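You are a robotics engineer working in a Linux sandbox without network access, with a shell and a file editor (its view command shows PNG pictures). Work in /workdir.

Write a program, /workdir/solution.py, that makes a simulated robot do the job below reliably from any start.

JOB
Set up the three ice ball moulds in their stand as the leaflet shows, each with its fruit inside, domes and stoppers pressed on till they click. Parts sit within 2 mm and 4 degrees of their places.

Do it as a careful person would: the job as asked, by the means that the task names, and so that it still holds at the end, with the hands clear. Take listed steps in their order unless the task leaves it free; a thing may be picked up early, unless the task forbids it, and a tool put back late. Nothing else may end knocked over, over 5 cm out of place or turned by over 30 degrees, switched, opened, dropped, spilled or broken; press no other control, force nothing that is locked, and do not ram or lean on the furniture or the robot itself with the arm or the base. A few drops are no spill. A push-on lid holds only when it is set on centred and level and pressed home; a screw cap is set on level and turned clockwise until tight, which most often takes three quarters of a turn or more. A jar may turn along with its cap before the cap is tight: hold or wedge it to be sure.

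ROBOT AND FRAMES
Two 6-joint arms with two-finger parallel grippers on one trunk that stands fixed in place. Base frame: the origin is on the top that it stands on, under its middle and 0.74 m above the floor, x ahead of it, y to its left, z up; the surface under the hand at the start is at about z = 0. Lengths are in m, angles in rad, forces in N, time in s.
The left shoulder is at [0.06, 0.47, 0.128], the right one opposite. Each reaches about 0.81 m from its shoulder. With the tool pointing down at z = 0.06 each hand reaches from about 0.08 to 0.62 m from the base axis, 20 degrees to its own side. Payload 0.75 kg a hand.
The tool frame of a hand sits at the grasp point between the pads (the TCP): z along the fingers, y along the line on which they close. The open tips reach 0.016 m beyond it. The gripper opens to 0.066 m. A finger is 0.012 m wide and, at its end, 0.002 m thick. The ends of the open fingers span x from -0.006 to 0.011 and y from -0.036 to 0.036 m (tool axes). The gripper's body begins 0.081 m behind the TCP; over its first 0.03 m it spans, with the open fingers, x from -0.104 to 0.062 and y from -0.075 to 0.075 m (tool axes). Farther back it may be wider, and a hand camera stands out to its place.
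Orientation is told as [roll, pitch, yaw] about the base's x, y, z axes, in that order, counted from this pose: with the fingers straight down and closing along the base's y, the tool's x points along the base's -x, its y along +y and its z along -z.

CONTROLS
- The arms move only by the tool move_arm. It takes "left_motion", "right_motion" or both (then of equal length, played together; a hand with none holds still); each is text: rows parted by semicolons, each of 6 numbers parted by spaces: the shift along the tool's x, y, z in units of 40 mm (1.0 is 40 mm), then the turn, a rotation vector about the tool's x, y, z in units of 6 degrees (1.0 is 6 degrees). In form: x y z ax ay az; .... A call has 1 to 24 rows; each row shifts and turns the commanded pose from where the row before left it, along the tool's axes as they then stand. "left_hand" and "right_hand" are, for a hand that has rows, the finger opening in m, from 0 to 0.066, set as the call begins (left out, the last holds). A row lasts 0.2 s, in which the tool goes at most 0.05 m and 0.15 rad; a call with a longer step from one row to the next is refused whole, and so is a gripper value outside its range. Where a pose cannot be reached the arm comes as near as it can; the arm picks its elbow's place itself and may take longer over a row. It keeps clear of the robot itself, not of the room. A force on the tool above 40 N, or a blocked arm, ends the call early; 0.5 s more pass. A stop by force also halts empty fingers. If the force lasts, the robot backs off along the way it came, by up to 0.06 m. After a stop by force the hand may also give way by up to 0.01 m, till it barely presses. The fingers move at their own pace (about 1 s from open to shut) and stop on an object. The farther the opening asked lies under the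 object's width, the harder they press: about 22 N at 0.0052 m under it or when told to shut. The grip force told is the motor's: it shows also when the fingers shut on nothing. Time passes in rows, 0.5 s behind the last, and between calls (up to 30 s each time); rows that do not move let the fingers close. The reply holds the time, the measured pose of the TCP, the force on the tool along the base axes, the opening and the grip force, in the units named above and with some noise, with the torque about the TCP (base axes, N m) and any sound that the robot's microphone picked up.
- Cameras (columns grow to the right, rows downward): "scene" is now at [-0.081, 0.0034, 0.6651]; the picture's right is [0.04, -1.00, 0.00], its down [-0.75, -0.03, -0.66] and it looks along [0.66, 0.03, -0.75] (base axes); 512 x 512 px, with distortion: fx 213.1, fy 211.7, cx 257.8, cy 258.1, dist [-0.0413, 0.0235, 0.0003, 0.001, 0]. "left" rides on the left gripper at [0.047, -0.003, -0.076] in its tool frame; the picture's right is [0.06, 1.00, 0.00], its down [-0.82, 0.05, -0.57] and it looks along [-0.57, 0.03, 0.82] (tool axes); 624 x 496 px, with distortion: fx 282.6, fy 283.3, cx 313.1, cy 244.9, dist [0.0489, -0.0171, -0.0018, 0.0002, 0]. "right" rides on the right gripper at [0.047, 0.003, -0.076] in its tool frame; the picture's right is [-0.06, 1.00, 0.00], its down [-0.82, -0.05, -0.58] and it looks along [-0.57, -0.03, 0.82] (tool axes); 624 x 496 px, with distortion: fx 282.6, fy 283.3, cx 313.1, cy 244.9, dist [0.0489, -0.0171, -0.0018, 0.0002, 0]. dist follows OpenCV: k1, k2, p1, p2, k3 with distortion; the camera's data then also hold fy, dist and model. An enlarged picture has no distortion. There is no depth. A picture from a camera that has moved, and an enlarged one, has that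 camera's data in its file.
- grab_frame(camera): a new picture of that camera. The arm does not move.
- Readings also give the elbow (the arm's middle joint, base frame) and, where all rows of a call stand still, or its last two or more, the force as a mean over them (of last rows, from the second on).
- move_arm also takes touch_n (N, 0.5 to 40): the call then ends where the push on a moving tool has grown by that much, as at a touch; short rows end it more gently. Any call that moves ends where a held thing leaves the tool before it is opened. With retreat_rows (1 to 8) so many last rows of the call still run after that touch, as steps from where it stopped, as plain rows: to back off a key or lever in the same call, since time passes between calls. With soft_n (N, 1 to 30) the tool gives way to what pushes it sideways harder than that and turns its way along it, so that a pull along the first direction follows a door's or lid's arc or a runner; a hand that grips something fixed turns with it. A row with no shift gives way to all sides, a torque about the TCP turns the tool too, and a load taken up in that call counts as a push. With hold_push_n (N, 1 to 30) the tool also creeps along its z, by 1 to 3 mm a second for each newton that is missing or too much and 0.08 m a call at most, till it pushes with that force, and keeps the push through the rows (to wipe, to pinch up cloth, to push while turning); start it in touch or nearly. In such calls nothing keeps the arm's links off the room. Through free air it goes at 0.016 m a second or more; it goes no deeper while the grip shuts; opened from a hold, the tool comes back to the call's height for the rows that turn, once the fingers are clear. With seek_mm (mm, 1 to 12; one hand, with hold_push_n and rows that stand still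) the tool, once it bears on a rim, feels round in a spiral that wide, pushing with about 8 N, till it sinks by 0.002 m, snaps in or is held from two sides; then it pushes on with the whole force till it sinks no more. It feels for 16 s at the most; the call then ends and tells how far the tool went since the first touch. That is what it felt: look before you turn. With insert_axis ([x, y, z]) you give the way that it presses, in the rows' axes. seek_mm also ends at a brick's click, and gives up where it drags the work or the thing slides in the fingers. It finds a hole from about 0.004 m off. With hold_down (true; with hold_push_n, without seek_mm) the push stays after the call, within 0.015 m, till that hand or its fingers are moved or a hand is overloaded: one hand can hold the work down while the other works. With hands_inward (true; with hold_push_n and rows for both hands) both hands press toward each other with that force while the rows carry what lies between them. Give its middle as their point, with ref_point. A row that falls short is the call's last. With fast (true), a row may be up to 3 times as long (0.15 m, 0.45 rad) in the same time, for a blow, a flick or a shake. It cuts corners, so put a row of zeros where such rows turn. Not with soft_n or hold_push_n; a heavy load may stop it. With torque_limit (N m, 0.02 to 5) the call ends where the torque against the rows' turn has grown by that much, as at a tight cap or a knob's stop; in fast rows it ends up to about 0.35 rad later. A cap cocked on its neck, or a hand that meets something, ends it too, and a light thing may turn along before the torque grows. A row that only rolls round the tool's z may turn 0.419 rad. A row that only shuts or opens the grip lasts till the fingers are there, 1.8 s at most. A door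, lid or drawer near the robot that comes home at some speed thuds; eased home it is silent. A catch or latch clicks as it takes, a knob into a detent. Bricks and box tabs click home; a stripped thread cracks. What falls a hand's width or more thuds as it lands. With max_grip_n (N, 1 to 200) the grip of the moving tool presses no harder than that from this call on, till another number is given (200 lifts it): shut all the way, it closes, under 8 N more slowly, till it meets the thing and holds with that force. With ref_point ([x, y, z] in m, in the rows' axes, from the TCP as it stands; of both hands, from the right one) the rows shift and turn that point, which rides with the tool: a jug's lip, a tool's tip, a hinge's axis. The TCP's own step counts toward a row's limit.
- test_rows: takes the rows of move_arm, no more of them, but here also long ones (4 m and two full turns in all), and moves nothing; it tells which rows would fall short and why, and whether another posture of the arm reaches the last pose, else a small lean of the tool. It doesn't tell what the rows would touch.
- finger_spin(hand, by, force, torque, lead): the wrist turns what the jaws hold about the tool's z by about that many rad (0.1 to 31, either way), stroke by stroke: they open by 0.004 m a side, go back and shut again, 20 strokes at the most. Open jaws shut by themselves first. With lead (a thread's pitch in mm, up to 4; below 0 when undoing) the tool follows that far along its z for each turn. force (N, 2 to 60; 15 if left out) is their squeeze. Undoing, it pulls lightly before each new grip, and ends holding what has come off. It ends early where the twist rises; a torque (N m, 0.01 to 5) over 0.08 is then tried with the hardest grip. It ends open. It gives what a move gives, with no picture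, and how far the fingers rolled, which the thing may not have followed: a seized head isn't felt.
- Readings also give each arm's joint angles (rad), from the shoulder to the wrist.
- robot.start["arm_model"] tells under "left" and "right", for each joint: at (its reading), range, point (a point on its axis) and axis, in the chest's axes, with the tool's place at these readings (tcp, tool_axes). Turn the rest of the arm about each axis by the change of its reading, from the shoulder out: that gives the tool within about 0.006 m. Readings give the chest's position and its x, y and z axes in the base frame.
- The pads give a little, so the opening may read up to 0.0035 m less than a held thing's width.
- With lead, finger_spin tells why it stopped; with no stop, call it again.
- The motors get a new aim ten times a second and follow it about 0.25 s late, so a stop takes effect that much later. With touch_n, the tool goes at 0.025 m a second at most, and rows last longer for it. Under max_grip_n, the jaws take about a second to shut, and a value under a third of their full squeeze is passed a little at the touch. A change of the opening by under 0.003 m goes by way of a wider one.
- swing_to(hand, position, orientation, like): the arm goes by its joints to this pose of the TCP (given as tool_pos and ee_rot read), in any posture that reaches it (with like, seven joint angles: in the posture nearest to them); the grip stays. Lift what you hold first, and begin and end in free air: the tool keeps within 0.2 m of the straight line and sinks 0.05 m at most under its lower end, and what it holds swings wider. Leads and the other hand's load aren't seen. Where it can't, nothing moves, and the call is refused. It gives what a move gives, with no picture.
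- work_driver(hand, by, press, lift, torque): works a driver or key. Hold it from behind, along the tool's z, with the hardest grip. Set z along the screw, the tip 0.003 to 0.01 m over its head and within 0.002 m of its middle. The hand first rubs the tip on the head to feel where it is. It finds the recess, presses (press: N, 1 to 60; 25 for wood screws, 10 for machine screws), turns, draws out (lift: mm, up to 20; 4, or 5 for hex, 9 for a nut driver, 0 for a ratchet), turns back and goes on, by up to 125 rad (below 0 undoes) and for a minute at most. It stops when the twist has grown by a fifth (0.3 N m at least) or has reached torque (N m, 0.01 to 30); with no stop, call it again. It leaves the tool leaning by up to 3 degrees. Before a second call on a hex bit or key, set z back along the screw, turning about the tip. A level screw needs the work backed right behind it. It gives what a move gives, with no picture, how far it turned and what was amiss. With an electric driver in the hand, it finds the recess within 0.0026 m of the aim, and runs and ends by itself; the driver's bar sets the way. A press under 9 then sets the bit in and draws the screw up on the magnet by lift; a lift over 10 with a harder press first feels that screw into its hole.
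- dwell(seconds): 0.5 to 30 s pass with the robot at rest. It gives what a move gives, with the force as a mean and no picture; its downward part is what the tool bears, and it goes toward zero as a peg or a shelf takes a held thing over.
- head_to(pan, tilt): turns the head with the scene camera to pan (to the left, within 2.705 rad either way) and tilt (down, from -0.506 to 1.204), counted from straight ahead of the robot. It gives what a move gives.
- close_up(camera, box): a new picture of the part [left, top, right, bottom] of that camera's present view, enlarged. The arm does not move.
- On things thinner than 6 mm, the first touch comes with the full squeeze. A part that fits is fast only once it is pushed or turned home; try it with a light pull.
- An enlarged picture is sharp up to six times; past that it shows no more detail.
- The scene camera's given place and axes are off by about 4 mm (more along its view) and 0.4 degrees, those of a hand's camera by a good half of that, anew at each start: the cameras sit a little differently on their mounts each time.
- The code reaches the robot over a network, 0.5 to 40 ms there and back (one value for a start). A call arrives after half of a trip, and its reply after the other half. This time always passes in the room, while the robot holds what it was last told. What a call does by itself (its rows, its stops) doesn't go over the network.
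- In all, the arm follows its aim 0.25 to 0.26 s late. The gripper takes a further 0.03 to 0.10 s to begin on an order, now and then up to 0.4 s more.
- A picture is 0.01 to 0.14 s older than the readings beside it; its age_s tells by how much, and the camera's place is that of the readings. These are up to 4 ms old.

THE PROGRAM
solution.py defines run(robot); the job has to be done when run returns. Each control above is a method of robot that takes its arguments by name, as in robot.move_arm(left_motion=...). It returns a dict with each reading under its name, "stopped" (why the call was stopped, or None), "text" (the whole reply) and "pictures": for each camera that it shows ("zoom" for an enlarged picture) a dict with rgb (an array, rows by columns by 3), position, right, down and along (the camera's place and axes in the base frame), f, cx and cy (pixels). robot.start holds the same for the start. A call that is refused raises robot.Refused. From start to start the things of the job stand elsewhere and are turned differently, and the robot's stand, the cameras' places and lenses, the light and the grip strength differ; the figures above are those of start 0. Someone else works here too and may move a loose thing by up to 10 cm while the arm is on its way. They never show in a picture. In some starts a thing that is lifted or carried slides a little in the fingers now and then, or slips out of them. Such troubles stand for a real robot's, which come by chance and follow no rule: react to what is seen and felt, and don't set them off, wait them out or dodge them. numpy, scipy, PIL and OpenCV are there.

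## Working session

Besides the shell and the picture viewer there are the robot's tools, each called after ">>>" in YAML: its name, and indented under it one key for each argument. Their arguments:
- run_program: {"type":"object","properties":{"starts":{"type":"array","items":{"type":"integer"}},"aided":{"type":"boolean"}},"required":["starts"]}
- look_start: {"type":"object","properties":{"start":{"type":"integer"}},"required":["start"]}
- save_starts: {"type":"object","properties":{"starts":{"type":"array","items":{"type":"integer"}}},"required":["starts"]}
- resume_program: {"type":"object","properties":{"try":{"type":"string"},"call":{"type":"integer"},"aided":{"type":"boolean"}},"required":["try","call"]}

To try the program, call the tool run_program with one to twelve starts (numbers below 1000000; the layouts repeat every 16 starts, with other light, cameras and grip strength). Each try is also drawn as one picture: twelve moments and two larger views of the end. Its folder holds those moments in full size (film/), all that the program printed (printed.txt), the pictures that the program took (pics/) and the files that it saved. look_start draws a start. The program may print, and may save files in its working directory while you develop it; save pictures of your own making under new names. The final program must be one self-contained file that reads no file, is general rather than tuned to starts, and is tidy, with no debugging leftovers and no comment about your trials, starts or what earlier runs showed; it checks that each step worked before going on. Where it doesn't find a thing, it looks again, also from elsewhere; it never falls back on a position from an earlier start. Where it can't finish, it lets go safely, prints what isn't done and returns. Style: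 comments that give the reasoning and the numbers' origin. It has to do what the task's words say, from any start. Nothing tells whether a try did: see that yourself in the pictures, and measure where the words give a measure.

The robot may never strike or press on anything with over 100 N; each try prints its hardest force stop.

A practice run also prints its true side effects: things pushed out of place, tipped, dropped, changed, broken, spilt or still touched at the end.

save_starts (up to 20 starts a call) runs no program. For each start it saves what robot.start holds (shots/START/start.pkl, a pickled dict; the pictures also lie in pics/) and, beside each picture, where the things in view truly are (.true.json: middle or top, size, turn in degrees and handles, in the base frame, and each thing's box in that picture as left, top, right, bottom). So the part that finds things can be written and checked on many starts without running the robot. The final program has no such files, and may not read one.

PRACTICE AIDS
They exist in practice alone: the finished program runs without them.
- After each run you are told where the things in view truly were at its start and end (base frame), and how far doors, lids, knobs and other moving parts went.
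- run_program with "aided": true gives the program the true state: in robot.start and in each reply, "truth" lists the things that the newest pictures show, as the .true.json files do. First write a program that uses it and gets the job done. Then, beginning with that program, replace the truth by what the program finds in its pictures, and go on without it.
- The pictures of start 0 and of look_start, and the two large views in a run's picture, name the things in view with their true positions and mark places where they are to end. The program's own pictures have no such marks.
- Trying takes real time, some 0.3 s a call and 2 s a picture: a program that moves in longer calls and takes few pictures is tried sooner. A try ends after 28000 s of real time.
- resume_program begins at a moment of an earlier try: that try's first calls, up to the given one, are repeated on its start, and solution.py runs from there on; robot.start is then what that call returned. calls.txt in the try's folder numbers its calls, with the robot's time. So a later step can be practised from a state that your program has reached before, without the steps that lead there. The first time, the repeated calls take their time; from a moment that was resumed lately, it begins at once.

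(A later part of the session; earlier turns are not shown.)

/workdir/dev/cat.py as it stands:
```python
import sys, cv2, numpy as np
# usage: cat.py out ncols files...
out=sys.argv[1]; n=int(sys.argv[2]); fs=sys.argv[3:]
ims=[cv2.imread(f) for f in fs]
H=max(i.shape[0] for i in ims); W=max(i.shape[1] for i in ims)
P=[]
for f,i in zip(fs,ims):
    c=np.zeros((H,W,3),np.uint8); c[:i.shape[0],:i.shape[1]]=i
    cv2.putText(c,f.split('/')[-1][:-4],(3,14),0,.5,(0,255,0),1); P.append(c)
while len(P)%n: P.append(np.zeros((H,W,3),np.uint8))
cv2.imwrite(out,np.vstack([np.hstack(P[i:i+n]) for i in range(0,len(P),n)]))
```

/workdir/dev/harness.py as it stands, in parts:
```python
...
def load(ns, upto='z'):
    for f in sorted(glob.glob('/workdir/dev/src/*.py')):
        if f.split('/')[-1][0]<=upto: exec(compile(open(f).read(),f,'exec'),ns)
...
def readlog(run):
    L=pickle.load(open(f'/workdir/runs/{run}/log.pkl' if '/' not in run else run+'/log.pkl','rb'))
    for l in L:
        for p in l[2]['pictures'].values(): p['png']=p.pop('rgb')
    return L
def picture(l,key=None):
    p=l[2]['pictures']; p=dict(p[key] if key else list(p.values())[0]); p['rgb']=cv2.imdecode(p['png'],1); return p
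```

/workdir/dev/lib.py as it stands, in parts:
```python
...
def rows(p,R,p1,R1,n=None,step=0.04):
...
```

>>> run_program:
  starts: [5,26,45,55,24,43]
  aided: true

```text
start 5: the program ran to its end; ended at 141 s after 71 calls; force stops 0; side effects: none; picture: runs/011_start5/film.png
truly, at the start (base frame, m): mould cup middle [0.207, 0.253, 0.023], turned -146.0 degrees; cherry middle [0.239, 0.36, 0.022], turned -9.0 degrees; mould cup middle [0.272, 0.473, 0.018], turned -34.0 degrees; melon ball middle [0.202, 0.104, 0.012], turned 73.0 degrees; mould cup middle [0.315, 0.231, 0.029], turned 144.0 degrees; green grape middle [0.183, 0.17, 0.01], turned 103.0 degrees; mould dome middle [0.4, -0.364, 0.028], turned -151.0 degrees; mould stopper middle [0.241, -0.11, 0.012], turned 43.0 degrees; mould dome middle [0.406, -0.237, 0.032], turned 63.0 degrees; mould stopper middle [0.193, -0.017, 0.012], turned 166.0 degrees; mould dome middle [0.207, -0.22, 0.021], turned 64.0 degrees; mould stopper middle [0.366, 0.062, 0.012], turned 79.0 degrees; dome board middle [0.341, -0.239, 0.01], turned -93.0 degrees; ice mould stand middle [0.28, 0.05, 0.012], turned -90.0 degrees; fruit board middle [0.337, 0.308, 0.007], turned -93.0 degrees; ice ball moulds leaflet middle [0.613, 0.082, 0.133], turned -90.0 degrees
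truly, at the end (base frame, m): mould cup middle [0.207, 0.253, 0.023], turned -146.0 degrees; cherry middle [0.239, 0.36, 0.022], turned -9.0 degrees; mould cup middle [0.272, 0.473, 0.018], turned -34.0 degrees; melon ball middle [0.202, 0.104, 0.012], turned 73.0 degrees; mould cup middle [0.315, 0.231, 0.029], turned 144.0 degrees; green grape middle [0.183, 0.17, 0.01], turned 103.0 degrees; mould dome middle [0.4, -0.364, 0.028], turned -151.0 degrees; mould stopper middle [0.241, -0.11, 0.012], turned 43.0 degrees; mould dome middle [0.406, -0.237, 0.032], turned 63.0 degrees; mould stopper middle [0.193, -0.017, 0.012], turned 166.0 degrees; mould dome middle [0.207, -0.22, 0.021], turned 64.0 degrees; mould stopper middle [0.366, 0.062, 0.012], turned 79.0 degrees; fruit board middle [0.337, 0.308, 0.007], turned -93.0 degrees; dome board middle [0.341, -0.239, 0.01], turned -93.0 degrees; checked tea towel middle [0.267, 0.699, 0.019], its own corners [[0.354, 0.665, 0.01], [0.28, 0.741, 0.001], [0.174, 0.782, 0.001], [0.284, 0.634, 0.042]], 20% lying open; cocktail napkin middle [0.105, 0.698, 0.015], its own corners [[0.082, 0.72, 0.004], [0.071, 0.82, 0.001], [0.094, 0.636, 0.033], [0.187, 0.652, 0.001]], 32% lying open

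start 26: the program ran to its end; ended at 128 s after 68 calls; force stops 0; side effects: none; picture: runs/011_start26/film.png
truly, at the start (base frame, m): mould cup middle [0.4, 0.343, 0.024], turned 78.0 degrees; cherry middle [0.345, 0.178, 0.011], turned 77.0 degrees; mould cup middle [0.282, 0.328, 0.029], turned 26.0 degrees; melon ball middle [0.175, 0.401, 0.023], turned -13.0 degrees; mould cup middle [0.136, 0.277, 0.018], turned 25.0 degrees; green grape middle [0.358, 0.47, 0.01], turned 96.0 degrees; mould dome middle [0.124, -0.194, 0.021], turned -49.0 degrees; mould stopper middle [0.362, -0.266, 0.023], turned 136.0 degrees; mould dome middle [0.346, -0.198, 0.032], turned -87.0 degrees; mould stopper middle [0.19, -0.26, 0.023], turned -70.0 degrees; mould dome middle [0.375, 0.055, 0.021], turned -168.0 degrees; mould stopper middle [0.122, -0.098, 0.012], turned 64.0 degrees; ice mould stand middle [0.23, 0.05, 0.012], turned -90.0 degrees; ice ball moulds leaflet middle [0.553, 0.083, 0.133], turned -92.0 degrees; dome board middle [0.275, -0.218, 0.01], turned -90.0 degrees; fruit board middle [0.275, 0.318, 0.007], turned -90.0 degrees
truly, at the end (base frame, m): mould cup middle [0.4, 0.343, 0.024], turned 78.0 degrees; cherry middle [0.345, 0.178, 0.011], turned 77.0 degrees; mould cup middle [0.282, 0.328, 0.029], turned 26.0 degrees; melon ball middle [0.175, 0.401, 0.023], turned -13.0 degrees; mould cup middle [0.136, 0.277, 0.018], turned 25.0 degrees; green grape middle [0.358, 0.47, 0.01], turned 96.0 degrees; mould dome middle [0.124, -0.194, 0.021], turned -49.0 degrees; mould stopper middle [0.362, -0.266, 0.023], turned 136.0 degrees; mould dome middle [0.346, -0.198, 0.032], turned -87.0 degrees; mould stopper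 middle [0.19, -0.26, 0.023], turned -70.0 degrees; mould dome middle [0.375, 0.055, 0.021], turned -168.0 degrees; mould stopper middle [0.122, -0.098, 0.012], turned 64.0 degrees; fruit board middle [0.275, 0.318, 0.007], turned -90.0 degrees; dome board middle [0.275, -0.218, 0.01], turned -90.0 degrees; checked tea towel middle [0.217, 0.699, 0.019], its own corners [[0.304, 0.665, 0.01], [0.23, 0.741, 0.001], [0.124, 0.782, 0.001], [0.234, 0.634, 0.042]], 20% lying open; ice ball moulds leaflet middle [0.553, 0.083, 0.133], turned -92.0 degrees

start 45: the program ran to its end; ended at 135 s after 66 calls; force stops 0; side effects: none; picture: runs/011_start45/film.png
truly, at the start (base frame, m): mould cup middle [0.38, 0.241, 0.029], turned 159.0 degrees; cherry middle [0.438, 0.181, 0.011], turned 179.0 degrees; mould cup middle [0.477, 0.323, 0.023], turned 33.0 degrees; melon ball middle [0.259, 0.444, 0.023], turned 120.0 degrees; mould cup middle [0.39, 0.057, 0.018], turned 17.0 degrees; green grape middle [0.299, 0.367, 0.021], turned 19.0 degrees; mould dome middle [0.399, -0.383, 0.022], turned 105.0 degrees; mould stopper middle [0.39, -0.069, 0.012], turned 79.0 degrees; mould dome middle [0.176, -0.054, 0.021], turned 177.0 degrees; mould stopper middle [0.41, -0.217, 0.009], turned 79.0 degrees; mould dome middle [0.207, -0.39, 0.021], turned 38.0 degrees; mould stopper middle [0.291, -0.342, 0.023], turned -135.0 degrees; dome board middle [0.289, -0.245, 0.01], turned -92.0 degrees; fruit board middle [0.35, 0.33, 0.007], turned -93.0 degrees; ice mould stand middle [0.28, 0.05, 0.012], turned -90.0 degrees; ice ball moulds leaflet middle [0.588, 0.034, 0.133], turned -86.0 degrees
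truly, at the end (base frame, m): mould cup middle [0.38, 0.241, 0.029], turned 159.0 degrees; cherry middle [0.438, 0.181, 0.011], turned 179.0 degrees; mould cup middle [0.477, 0.323, 0.023], turned 33.0 degrees; melon ball middle [0.259, 0.444, 0.023], turned 120.0 degrees; mould cup middle [0.39, 0.057, 0.018], turned 17.0 degrees; green grape middle [0.299, 0.367, 0.021], turned 19.0 degrees; mould dome middle [0.399, -0.383, 0.022], turned 105.0 degrees; mould stopper middle [0.39, -0.069, 0.012], turned 79.0 degrees; mould dome middle [0.176, -0.054, 0.021], turned 177.0 degrees; mould stopper middle [0.41, -0.217, 0.009], turned 79.0 degrees; mould dome middle [0.207, -0.39, 0.021], turned 38.0 degrees; mould stopper middle [0.291, -0.342, 0.023], turned -135.0 degrees; fruit board middle [0.35, 0.33, 0.007], turned -93.0 degrees; dome board middle [0.289, -0.245, 0.01], turned -92.0 degrees; checked tea towel middle [0.267, 0.699, 0.019], its own corners [[0.354, 0.665, 0.01], [0.28, 0.741, 0.001], [0.174, 0.782, 0.001], [0.284, 0.634, 0.042]], 20% lying open; cocktail napkin middle [0.105, 0.698, 0.015], its own corners [[0.082, 0.72, 0.004], [0.071, 0.82, 0.001], [0.094, 0.636, 0.033], [0.187, 0.652, 0.001]], 32% lying open

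start 55: the program ran to its end; ended at 128 s after 70 calls; force stops 0; side effects: none; picture: runs/011_start55/film.png
truly, at the start (base frame, m): mould cup middle [0.339, 0.295, 0.029], turned -151.0 degrees; cherry middle [0.256, 0.328, 0.022], turned 8.0 degrees; mould cup middle [0.4, 0.067, 0.018], turned 42.0 degrees; melon ball middle [0.178, 0.299, 0.012], turned 101.0 degrees; mould cup middle [0.233, 0.449, 0.024], turned 145.0 degrees; green grape middle [0.331, 0.472, 0.01], turned -83.0 degrees; mould dome middle [0.411, -0.364, 0.021], turned 95.0 degrees; mould stopper middle [0.446, -0.123, 0.009], turned -86.0 degrees; mould dome middle [0.456, -0.279, 0.021], turned 162.0 degrees; mould stopper middle [0.356, -0.367, 0.012], turned -33.0 degrees; mould dome middle [0.341, -0.261, 0.032], turned 41.0 degrees; mould stopper middle [0.189, -0.03, 0.012], turned 32.0 degrees; dome board middle [0.325, -0.218, 0.01], turned -90.0 degrees; ice mould stand middle [0.28, 0.05, 0.012], turned -90.0 degrees; fruit board middle [0.319, 0.311, 0.007], turned -93.0 degrees; ice ball moulds leaflet middle [0.583, 0.021, 0.133], turned -85.0 degrees
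truly, at the end (base frame, m): mould cup middle [0.339, 0.295, 0.029], turned -151.0 degrees; cherry middle [0.256, 0.328, 0.022], turned 8.0 degrees; mould cup middle [0.4, 0.067, 0.018], turned 42.0 degrees; melon ball middle [0.178, 0.299, 0.012], turned 101.0 degrees; mould cup middle [0.233, 0.449, 0.024], turned 145.0 degrees; green grape middle [0.331, 0.472, 0.01], turned -83.0 degrees; mould dome middle [0.411, -0.364, 0.021], turned 95.0 degrees; mould stopper middle [0.446, -0.123, 0.009], turned -86.0 degrees; mould dome middle [0.456, -0.279, 0.021], turned 162.0 degrees; mould stopper middle [0.356, -0.367, 0.012], turned -33.0 degrees; mould dome middle [0.341, -0.261, 0.032], turned 41.0 degrees; mould stopper middle [0.189, -0.03, 0.012], turned 32.0 degrees; fruit board middle [0.319, 0.311, 0.007], turned -93.0 degrees; dome board middle [0.325, -0.218, 0.01], turned -90.0 degrees; checked tea towel middle [0.267, 0.699, 0.019], its own corners [[0.354, 0.665, 0.01], [0.28, 0.741, 0.001], [0.174, 0.782, 0.001], [0.284, 0.634, 0.042]], 20% lying open; cocktail napkin middle [0.105, 0.698, 0.015], its own corners [[0.082, 0.72, 0.004], [0.071, 0.82, 0.001], [0.094, 0.636, 0.033], [0.187, 0.652, 0.001]], 32% lying open

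start 24: the program ran to its end; ended at 134 s after 70 calls; force stops 0; side effects: none; picture: runs/011_start24/film.png
truly, at the start (base frame, m): mould cup middle [0.19, 0.362, 0.018], turned -66.0 degrees; cherry middle [0.437, 0.437, 0.011], turned -17.0 degrees; mould cup middle [0.421, 0.266, 0.029], turned 70.0 degrees; melon ball middle [0.198, 0.266, 0.012], turned 62.0 degrees; mould cup middle [0.27, 0.424, 0.029], turned -92.0 degrees; green grape middle [0.4, 0.074, 0.01], turned 167.0 degrees; mould dome middle [0.212, -0.252, 0.028], turned -14.0 degrees; mould stopper middle [0.175, 0.088, 0.012], turned 149.0 degrees; mould dome middle [0.396, -0.042, 0.021], turned -157.0 degrees; mould stopper middle [0.425, -0.116, 0.012], turned 14.0 degrees; mould dome middle [0.394, -0.32, 0.032], turned 68.0 degrees; mould stopper middle [0.428, 0.023, 0.012], turned 174.0 degrees; ice mould stand middle [0.28, 0.05, 0.012], turned -90.0 degrees; dome board middle [0.332, -0.244, 0.01], turned -104.0 degrees; fruit board middle [0.325, 0.318, 0.007], turned -90.0 degrees; ice ball moulds leaflet middle [0.578, 0.034, 0.133], turned -90.0 degrees
truly, at the end (base frame, m): mould cup middle [0.19, 0.362, 0.018], turned -66.0 degrees; cherry middle [0.437, 0.437, 0.011], turned -17.0 degrees; mould cup middle [0.421, 0.266, 0.029], turned 70.0 degrees; melon ball middle [0.198, 0.266, 0.012], turned 62.0 degrees; mould cup middle [0.27, 0.424, 0.029], turned -92.0 degrees; green grape middle [0.4, 0.074, 0.01], turned 167.0 degrees; mould dome middle [0.212, -0.252, 0.028], turned -14.0 degrees; mould stopper middle [0.175, 0.088, 0.012], turned 149.0 degrees; mould dome middle [0.396, -0.042, 0.021], turned -157.0 degrees; mould stopper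 middle [0.425, -0.116, 0.012], turned 14.0 degrees; mould dome middle [0.394, -0.32, 0.032], turned 68.0 degrees; mould stopper middle [0.428, 0.023, 0.012], turned 174.0 degrees; fruit board middle [0.325, 0.318, 0.007], turned -90.0 degrees; dome board middle [0.332, -0.244, 0.01], turned -104.0 degrees; checked tea towel middle [0.267, 0.699, 0.019], its own corners [[0.354, 0.665, 0.01], [0.28, 0.741, 0.001], [0.174, 0.782, 0.001], [0.284, 0.634, 0.042]], 20% lying open; cocktail napkin middle [0.105, 0.698, 0.015], its own corners [[0.082, 0.72, 0.004], [0.071, 0.82, 0.001], [0.094, 0.636, 0.033], [0.187, 0.652, 0.001]], 32% lying open

start 43: the program ran to its end; ended at 108 s after 65 calls; force stops 0; side effects: none; picture: runs/011_start43/film.png
truly, at the start (base frame, m): mould cup middle [0.143, 0.35, 0.018], turned -16.0 degrees; cherry middle [0.399, 0.408, 0.011], turned -19.0 degrees; mould cup middle [0.241, 0.44, 0.026], turned -141.0 degrees; melon ball middle [0.191, 0.182, 0.012], turned -174.0 degrees; mould cup middle [0.35, 0.069, 0.018], turned 53.0 degrees; green grape middle [0.139, 0.27, 0.01], turned -71.0 degrees; mould dome middle [0.382, -0.325, 0.027], turned 19.0 degrees; mould stopper middle [0.225, -0.358, 0.012], turned 41.0 degrees; mould dome middle [0.121, -0.092, 0.021], turned -146.0 degrees; mould stopper middle [0.222, -0.115, 0.023], turned 38.0 degrees; mould dome middle [0.275, -0.181, 0.032], turned -171.0 degrees; mould stopper middle [0.294, -0.281, 0.023], turned -127.0 degrees; ice ball moulds leaflet middle [0.514, 0.045, 0.133], turned -93.0 degrees; ice mould stand middle [0.23, 0.05, 0.012], turned -90.0 degrees; dome board middle [0.275, -0.218, 0.01], turned -90.0 degrees; fruit board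 middle [0.275, 0.318, 0.007], turned -90.0 degrees
truly, at the end (base frame, m): mould cup middle [0.143, 0.35, 0.018], turned -16.0 degrees; cherry middle [0.399, 0.408, 0.011], turned -19.0 degrees; mould cup middle [0.241, 0.44, 0.026], turned -141.0 degrees; melon ball middle [0.191, 0.182, 0.012], turned -174.0 degrees; mould cup middle [0.35, 0.069, 0.018], turned 53.0 degrees; green grape middle [0.139, 0.27, 0.01], turned -71.0 degrees; mould dome middle [0.382, -0.325, 0.027], turned 19.0 degrees; mould stopper middle [0.225, -0.358, 0.012], turned 41.0 degrees; mould dome middle [0.121, -0.092, 0.021], turned -146.0 degrees; mould stopper middle [0.222, -0.115, 0.023], turned 38.0 degrees; mould dome middle [0.275, -0.181, 0.032], turned -171.0 degrees; mould stopper middle [0.294, -0.281, 0.023], turned -127.0 degrees; fruit board middle [0.275, 0.318, 0.007], turned -90.0 degrees; dome board middle [0.275, -0.218, 0.01], turned -90.0 degrees; checked tea towel middle [0.217, 0.7, 0.019], its own corners [[0.304, 0.665, 0.01], [0.23, 0.741, 0.001], [0.124, 0.782, 0.001], [0.234, 0.634, 0.042]], 20% lying open; ice ball moulds leaflet middle [0.514, 0.045, 0.133], turned -93.0 degrees
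the left arm was stopped on its way: out of reach
```

```bash
cd /workdir; python3 dev/cat.py view/a.png 3 runs/011_start{5,26,45,55,24,43}/pics/003_zoom.png; python3 - <<'E'
import sys; sys.path.insert(0,'dev'); import harness,numpy as np
L=harness.readlog('011_start43')
for i,l in enumerate(L):
    if 'out of reach' in l[2]['text']: print(i,[x for x in l[2]['text'].split('\n') if not x.startswith('right')])
E
```

```text
7 ['time: 7.7', 'left_tool_pos: [0.1355, 0.352, 0.0857]', 'left_ee_rot: [-0.019, 0.073, -1.815]', 'left_ft_force: [0.1, 0.7, 1.8]', 'left_moment: [0.02, 0.04, -0.01]', 'left_gripper_width: 0.0661', 'left_gripper_force: 0.0', 'left_joint angles: [1.054, -0.599, 0.0, 2.597, -0.04, 1.21, -0.747]', 'left_elbow: [0.003, 0.5728, 0.4084]', "left hand out of reach, approached as far as the arm can: row 19 (row 19: the arm would meet the robot's body; short by 0.005 m and 0.0 rad)", "left joints allow a turn about the tool's z of: [0.0, -1.222]", 'chest position: [-0.0, 0.0001, 0.128]', 'chest axes: [[1.0, 0.0, 0.0], [0.0, 1.0, 0.0], [0.0, 0.0, 1.0]]', 'head pan, tilt: [0.105, 1.201]']
```

View /workdir/view/a.png

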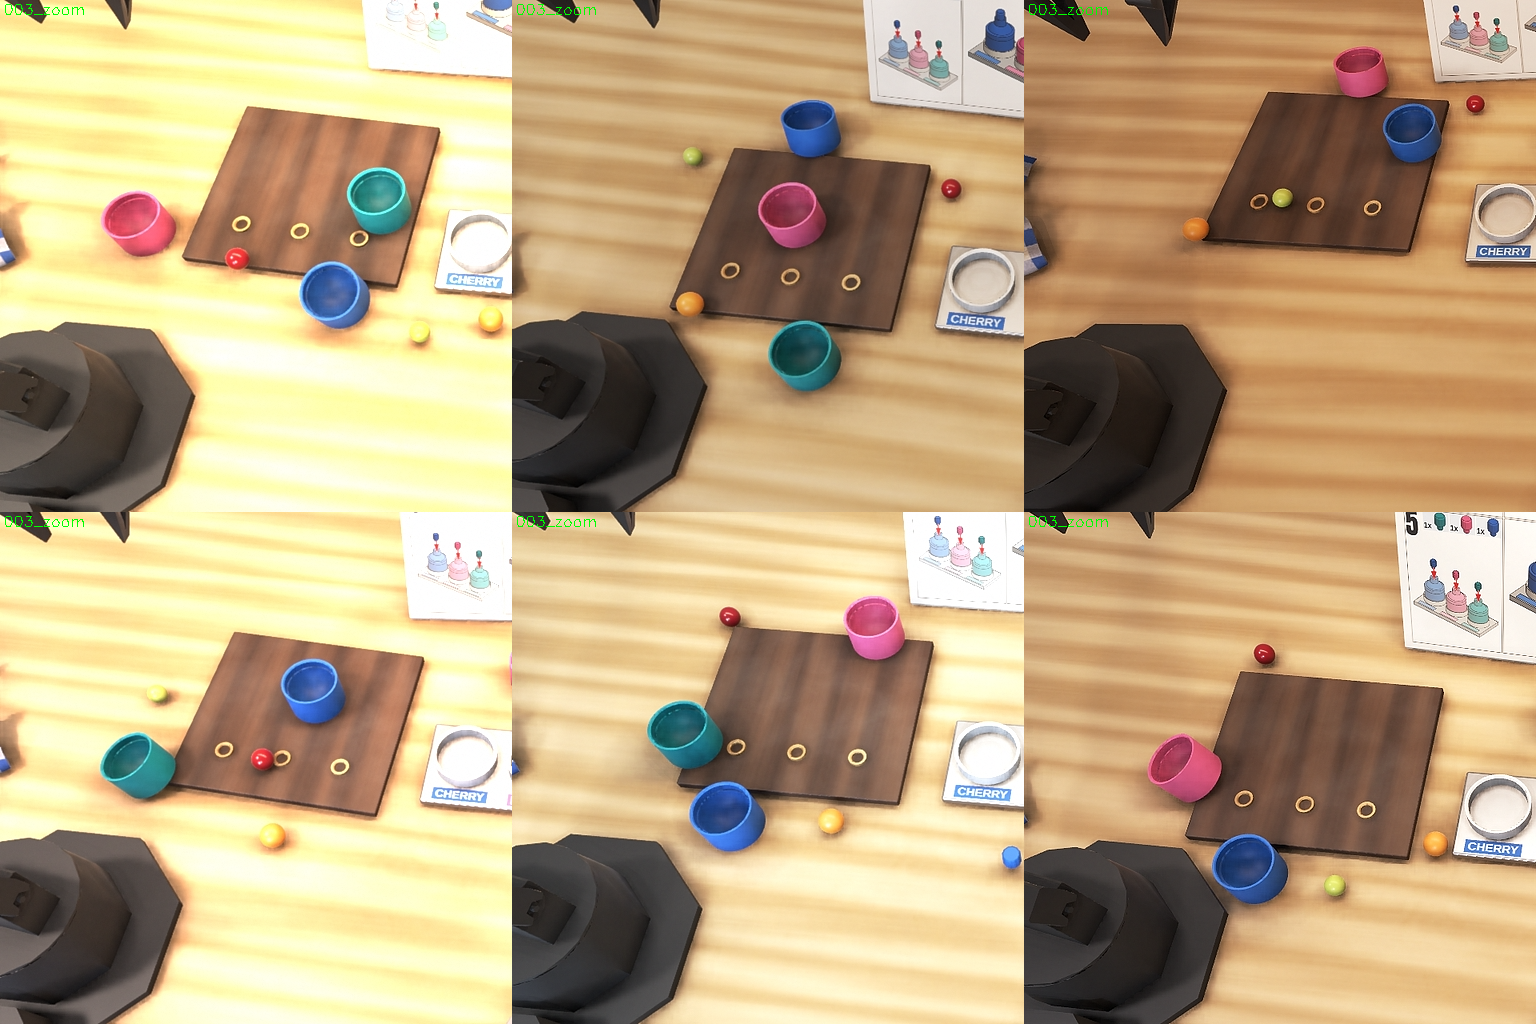

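```bash
cd /workdir; cat > dev/data.py <<'E'
import sys; sys.path.insert(0,'/workdir/dev'); import harness,numpy as np,glob,json
np.set_printoptions(linewidth=200,suppress=True)
RUNS=['009_start2','009_start4']+[f'011_start{k}' for k in(5,26,45,55,24,43)]
NAMES=[('cup','blue'),('fruit','blue'),('cup','pink'),('fruit','pink'),('cup','teal'),('fruit','teal'),('dome','blue'),('stopper','blue'),('dome','pink'),('stopper','pink'),('dome','teal'),('stopper','teal')]
def truth_of(start):
    T=json.load(open(glob.glob(f'/workdir/shots/{start%16}/pics/*scene.true.json')[0]))['things']
    P=[t for t in T if t['size'][0]<.06]; assert len(P)==12
    d=dict(zip(NAMES,P)); d.update({t['name']:t for t in T if t['size'][0]>.06}); return d
class Fake:
    def __init__(s,L): s.start=dict(L[0][2]); s.start['pictures']={c:harness.picture(L[0],c) for c in L[0][2]['pictures']}
def walk(run,L=None):
    L=L or harness.readlog(run); state=dict(L[0][2])
    for i,l in enumerate(L):
        state.update({k:v for k,v in l[2].items() if k!='pictures'})
        if l[0]=='close_up': yield i,l,dict(state)
E
cat > dev/h1.py <<'E'
from data import *; import cv2
for run in RUNS:
    T=truth_of(int(run.split('start')[1])); out={}
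    for i,l,st in walk(run):
        if l[3][0]!='survey': continue
        p=harness.picture(l); M=np.array([p['right'],p['down'],p['along']]); h=cv2.cvtColor(p['rgb'].astype(np.float32)/255,cv2.COLOR_RGB2HSV)
        for k in NAMES:
            if k[0] not in('fruit','stopper'): continue
            v=M@(T[k]['centre']-p['position']); u=(v[:2]/v[2]*p['f']+[p['cx'],p['cy']])
            if u.min()>15 and u.max()<497:
                x,y=u.astype(int); P=p['rgb'][y-12:y+13,x-12:x+13]; out[k]=cv2.resize(p['rgb'][max(0,y-22):y+22,max(0,x-22):x+22],(132,132),interpolation=cv2.INTER_NEAREST)
    globals().setdefault('rows',[]).append(np.hstack([out[k] for k in NAMES if k[0]=='fruit']+[out[k] for k in NAMES if k[0]=='stopper']))
cv2.imwrite('/workdir/view/a.png',np.hstack([np.vstack(rows[:4]),np.vstack(rows[4:])])[...,::-1])
ims=[]
for run in RUNS:
    for i,l,st in walk(run):
        if l[3][0]=='view' and l[3][2]!='stand' and l[3][2]['size'][0]<.03: ims.append(cv2.resize(harness.picture(l)['rgb'][110:340,200:430],(160,160),interpolation=cv2.INTER_AREA))
while len(ims)%10: ims.append(ims[0]*0)
cv2.imwrite('/workdir/view/b.png',np.vstack([np.hstack(ims[i:i+10]) for i in range(0,len(ims),10)])[...,::-1])
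E
cd dev; python3 h1.py
```

```text
(no output)
```

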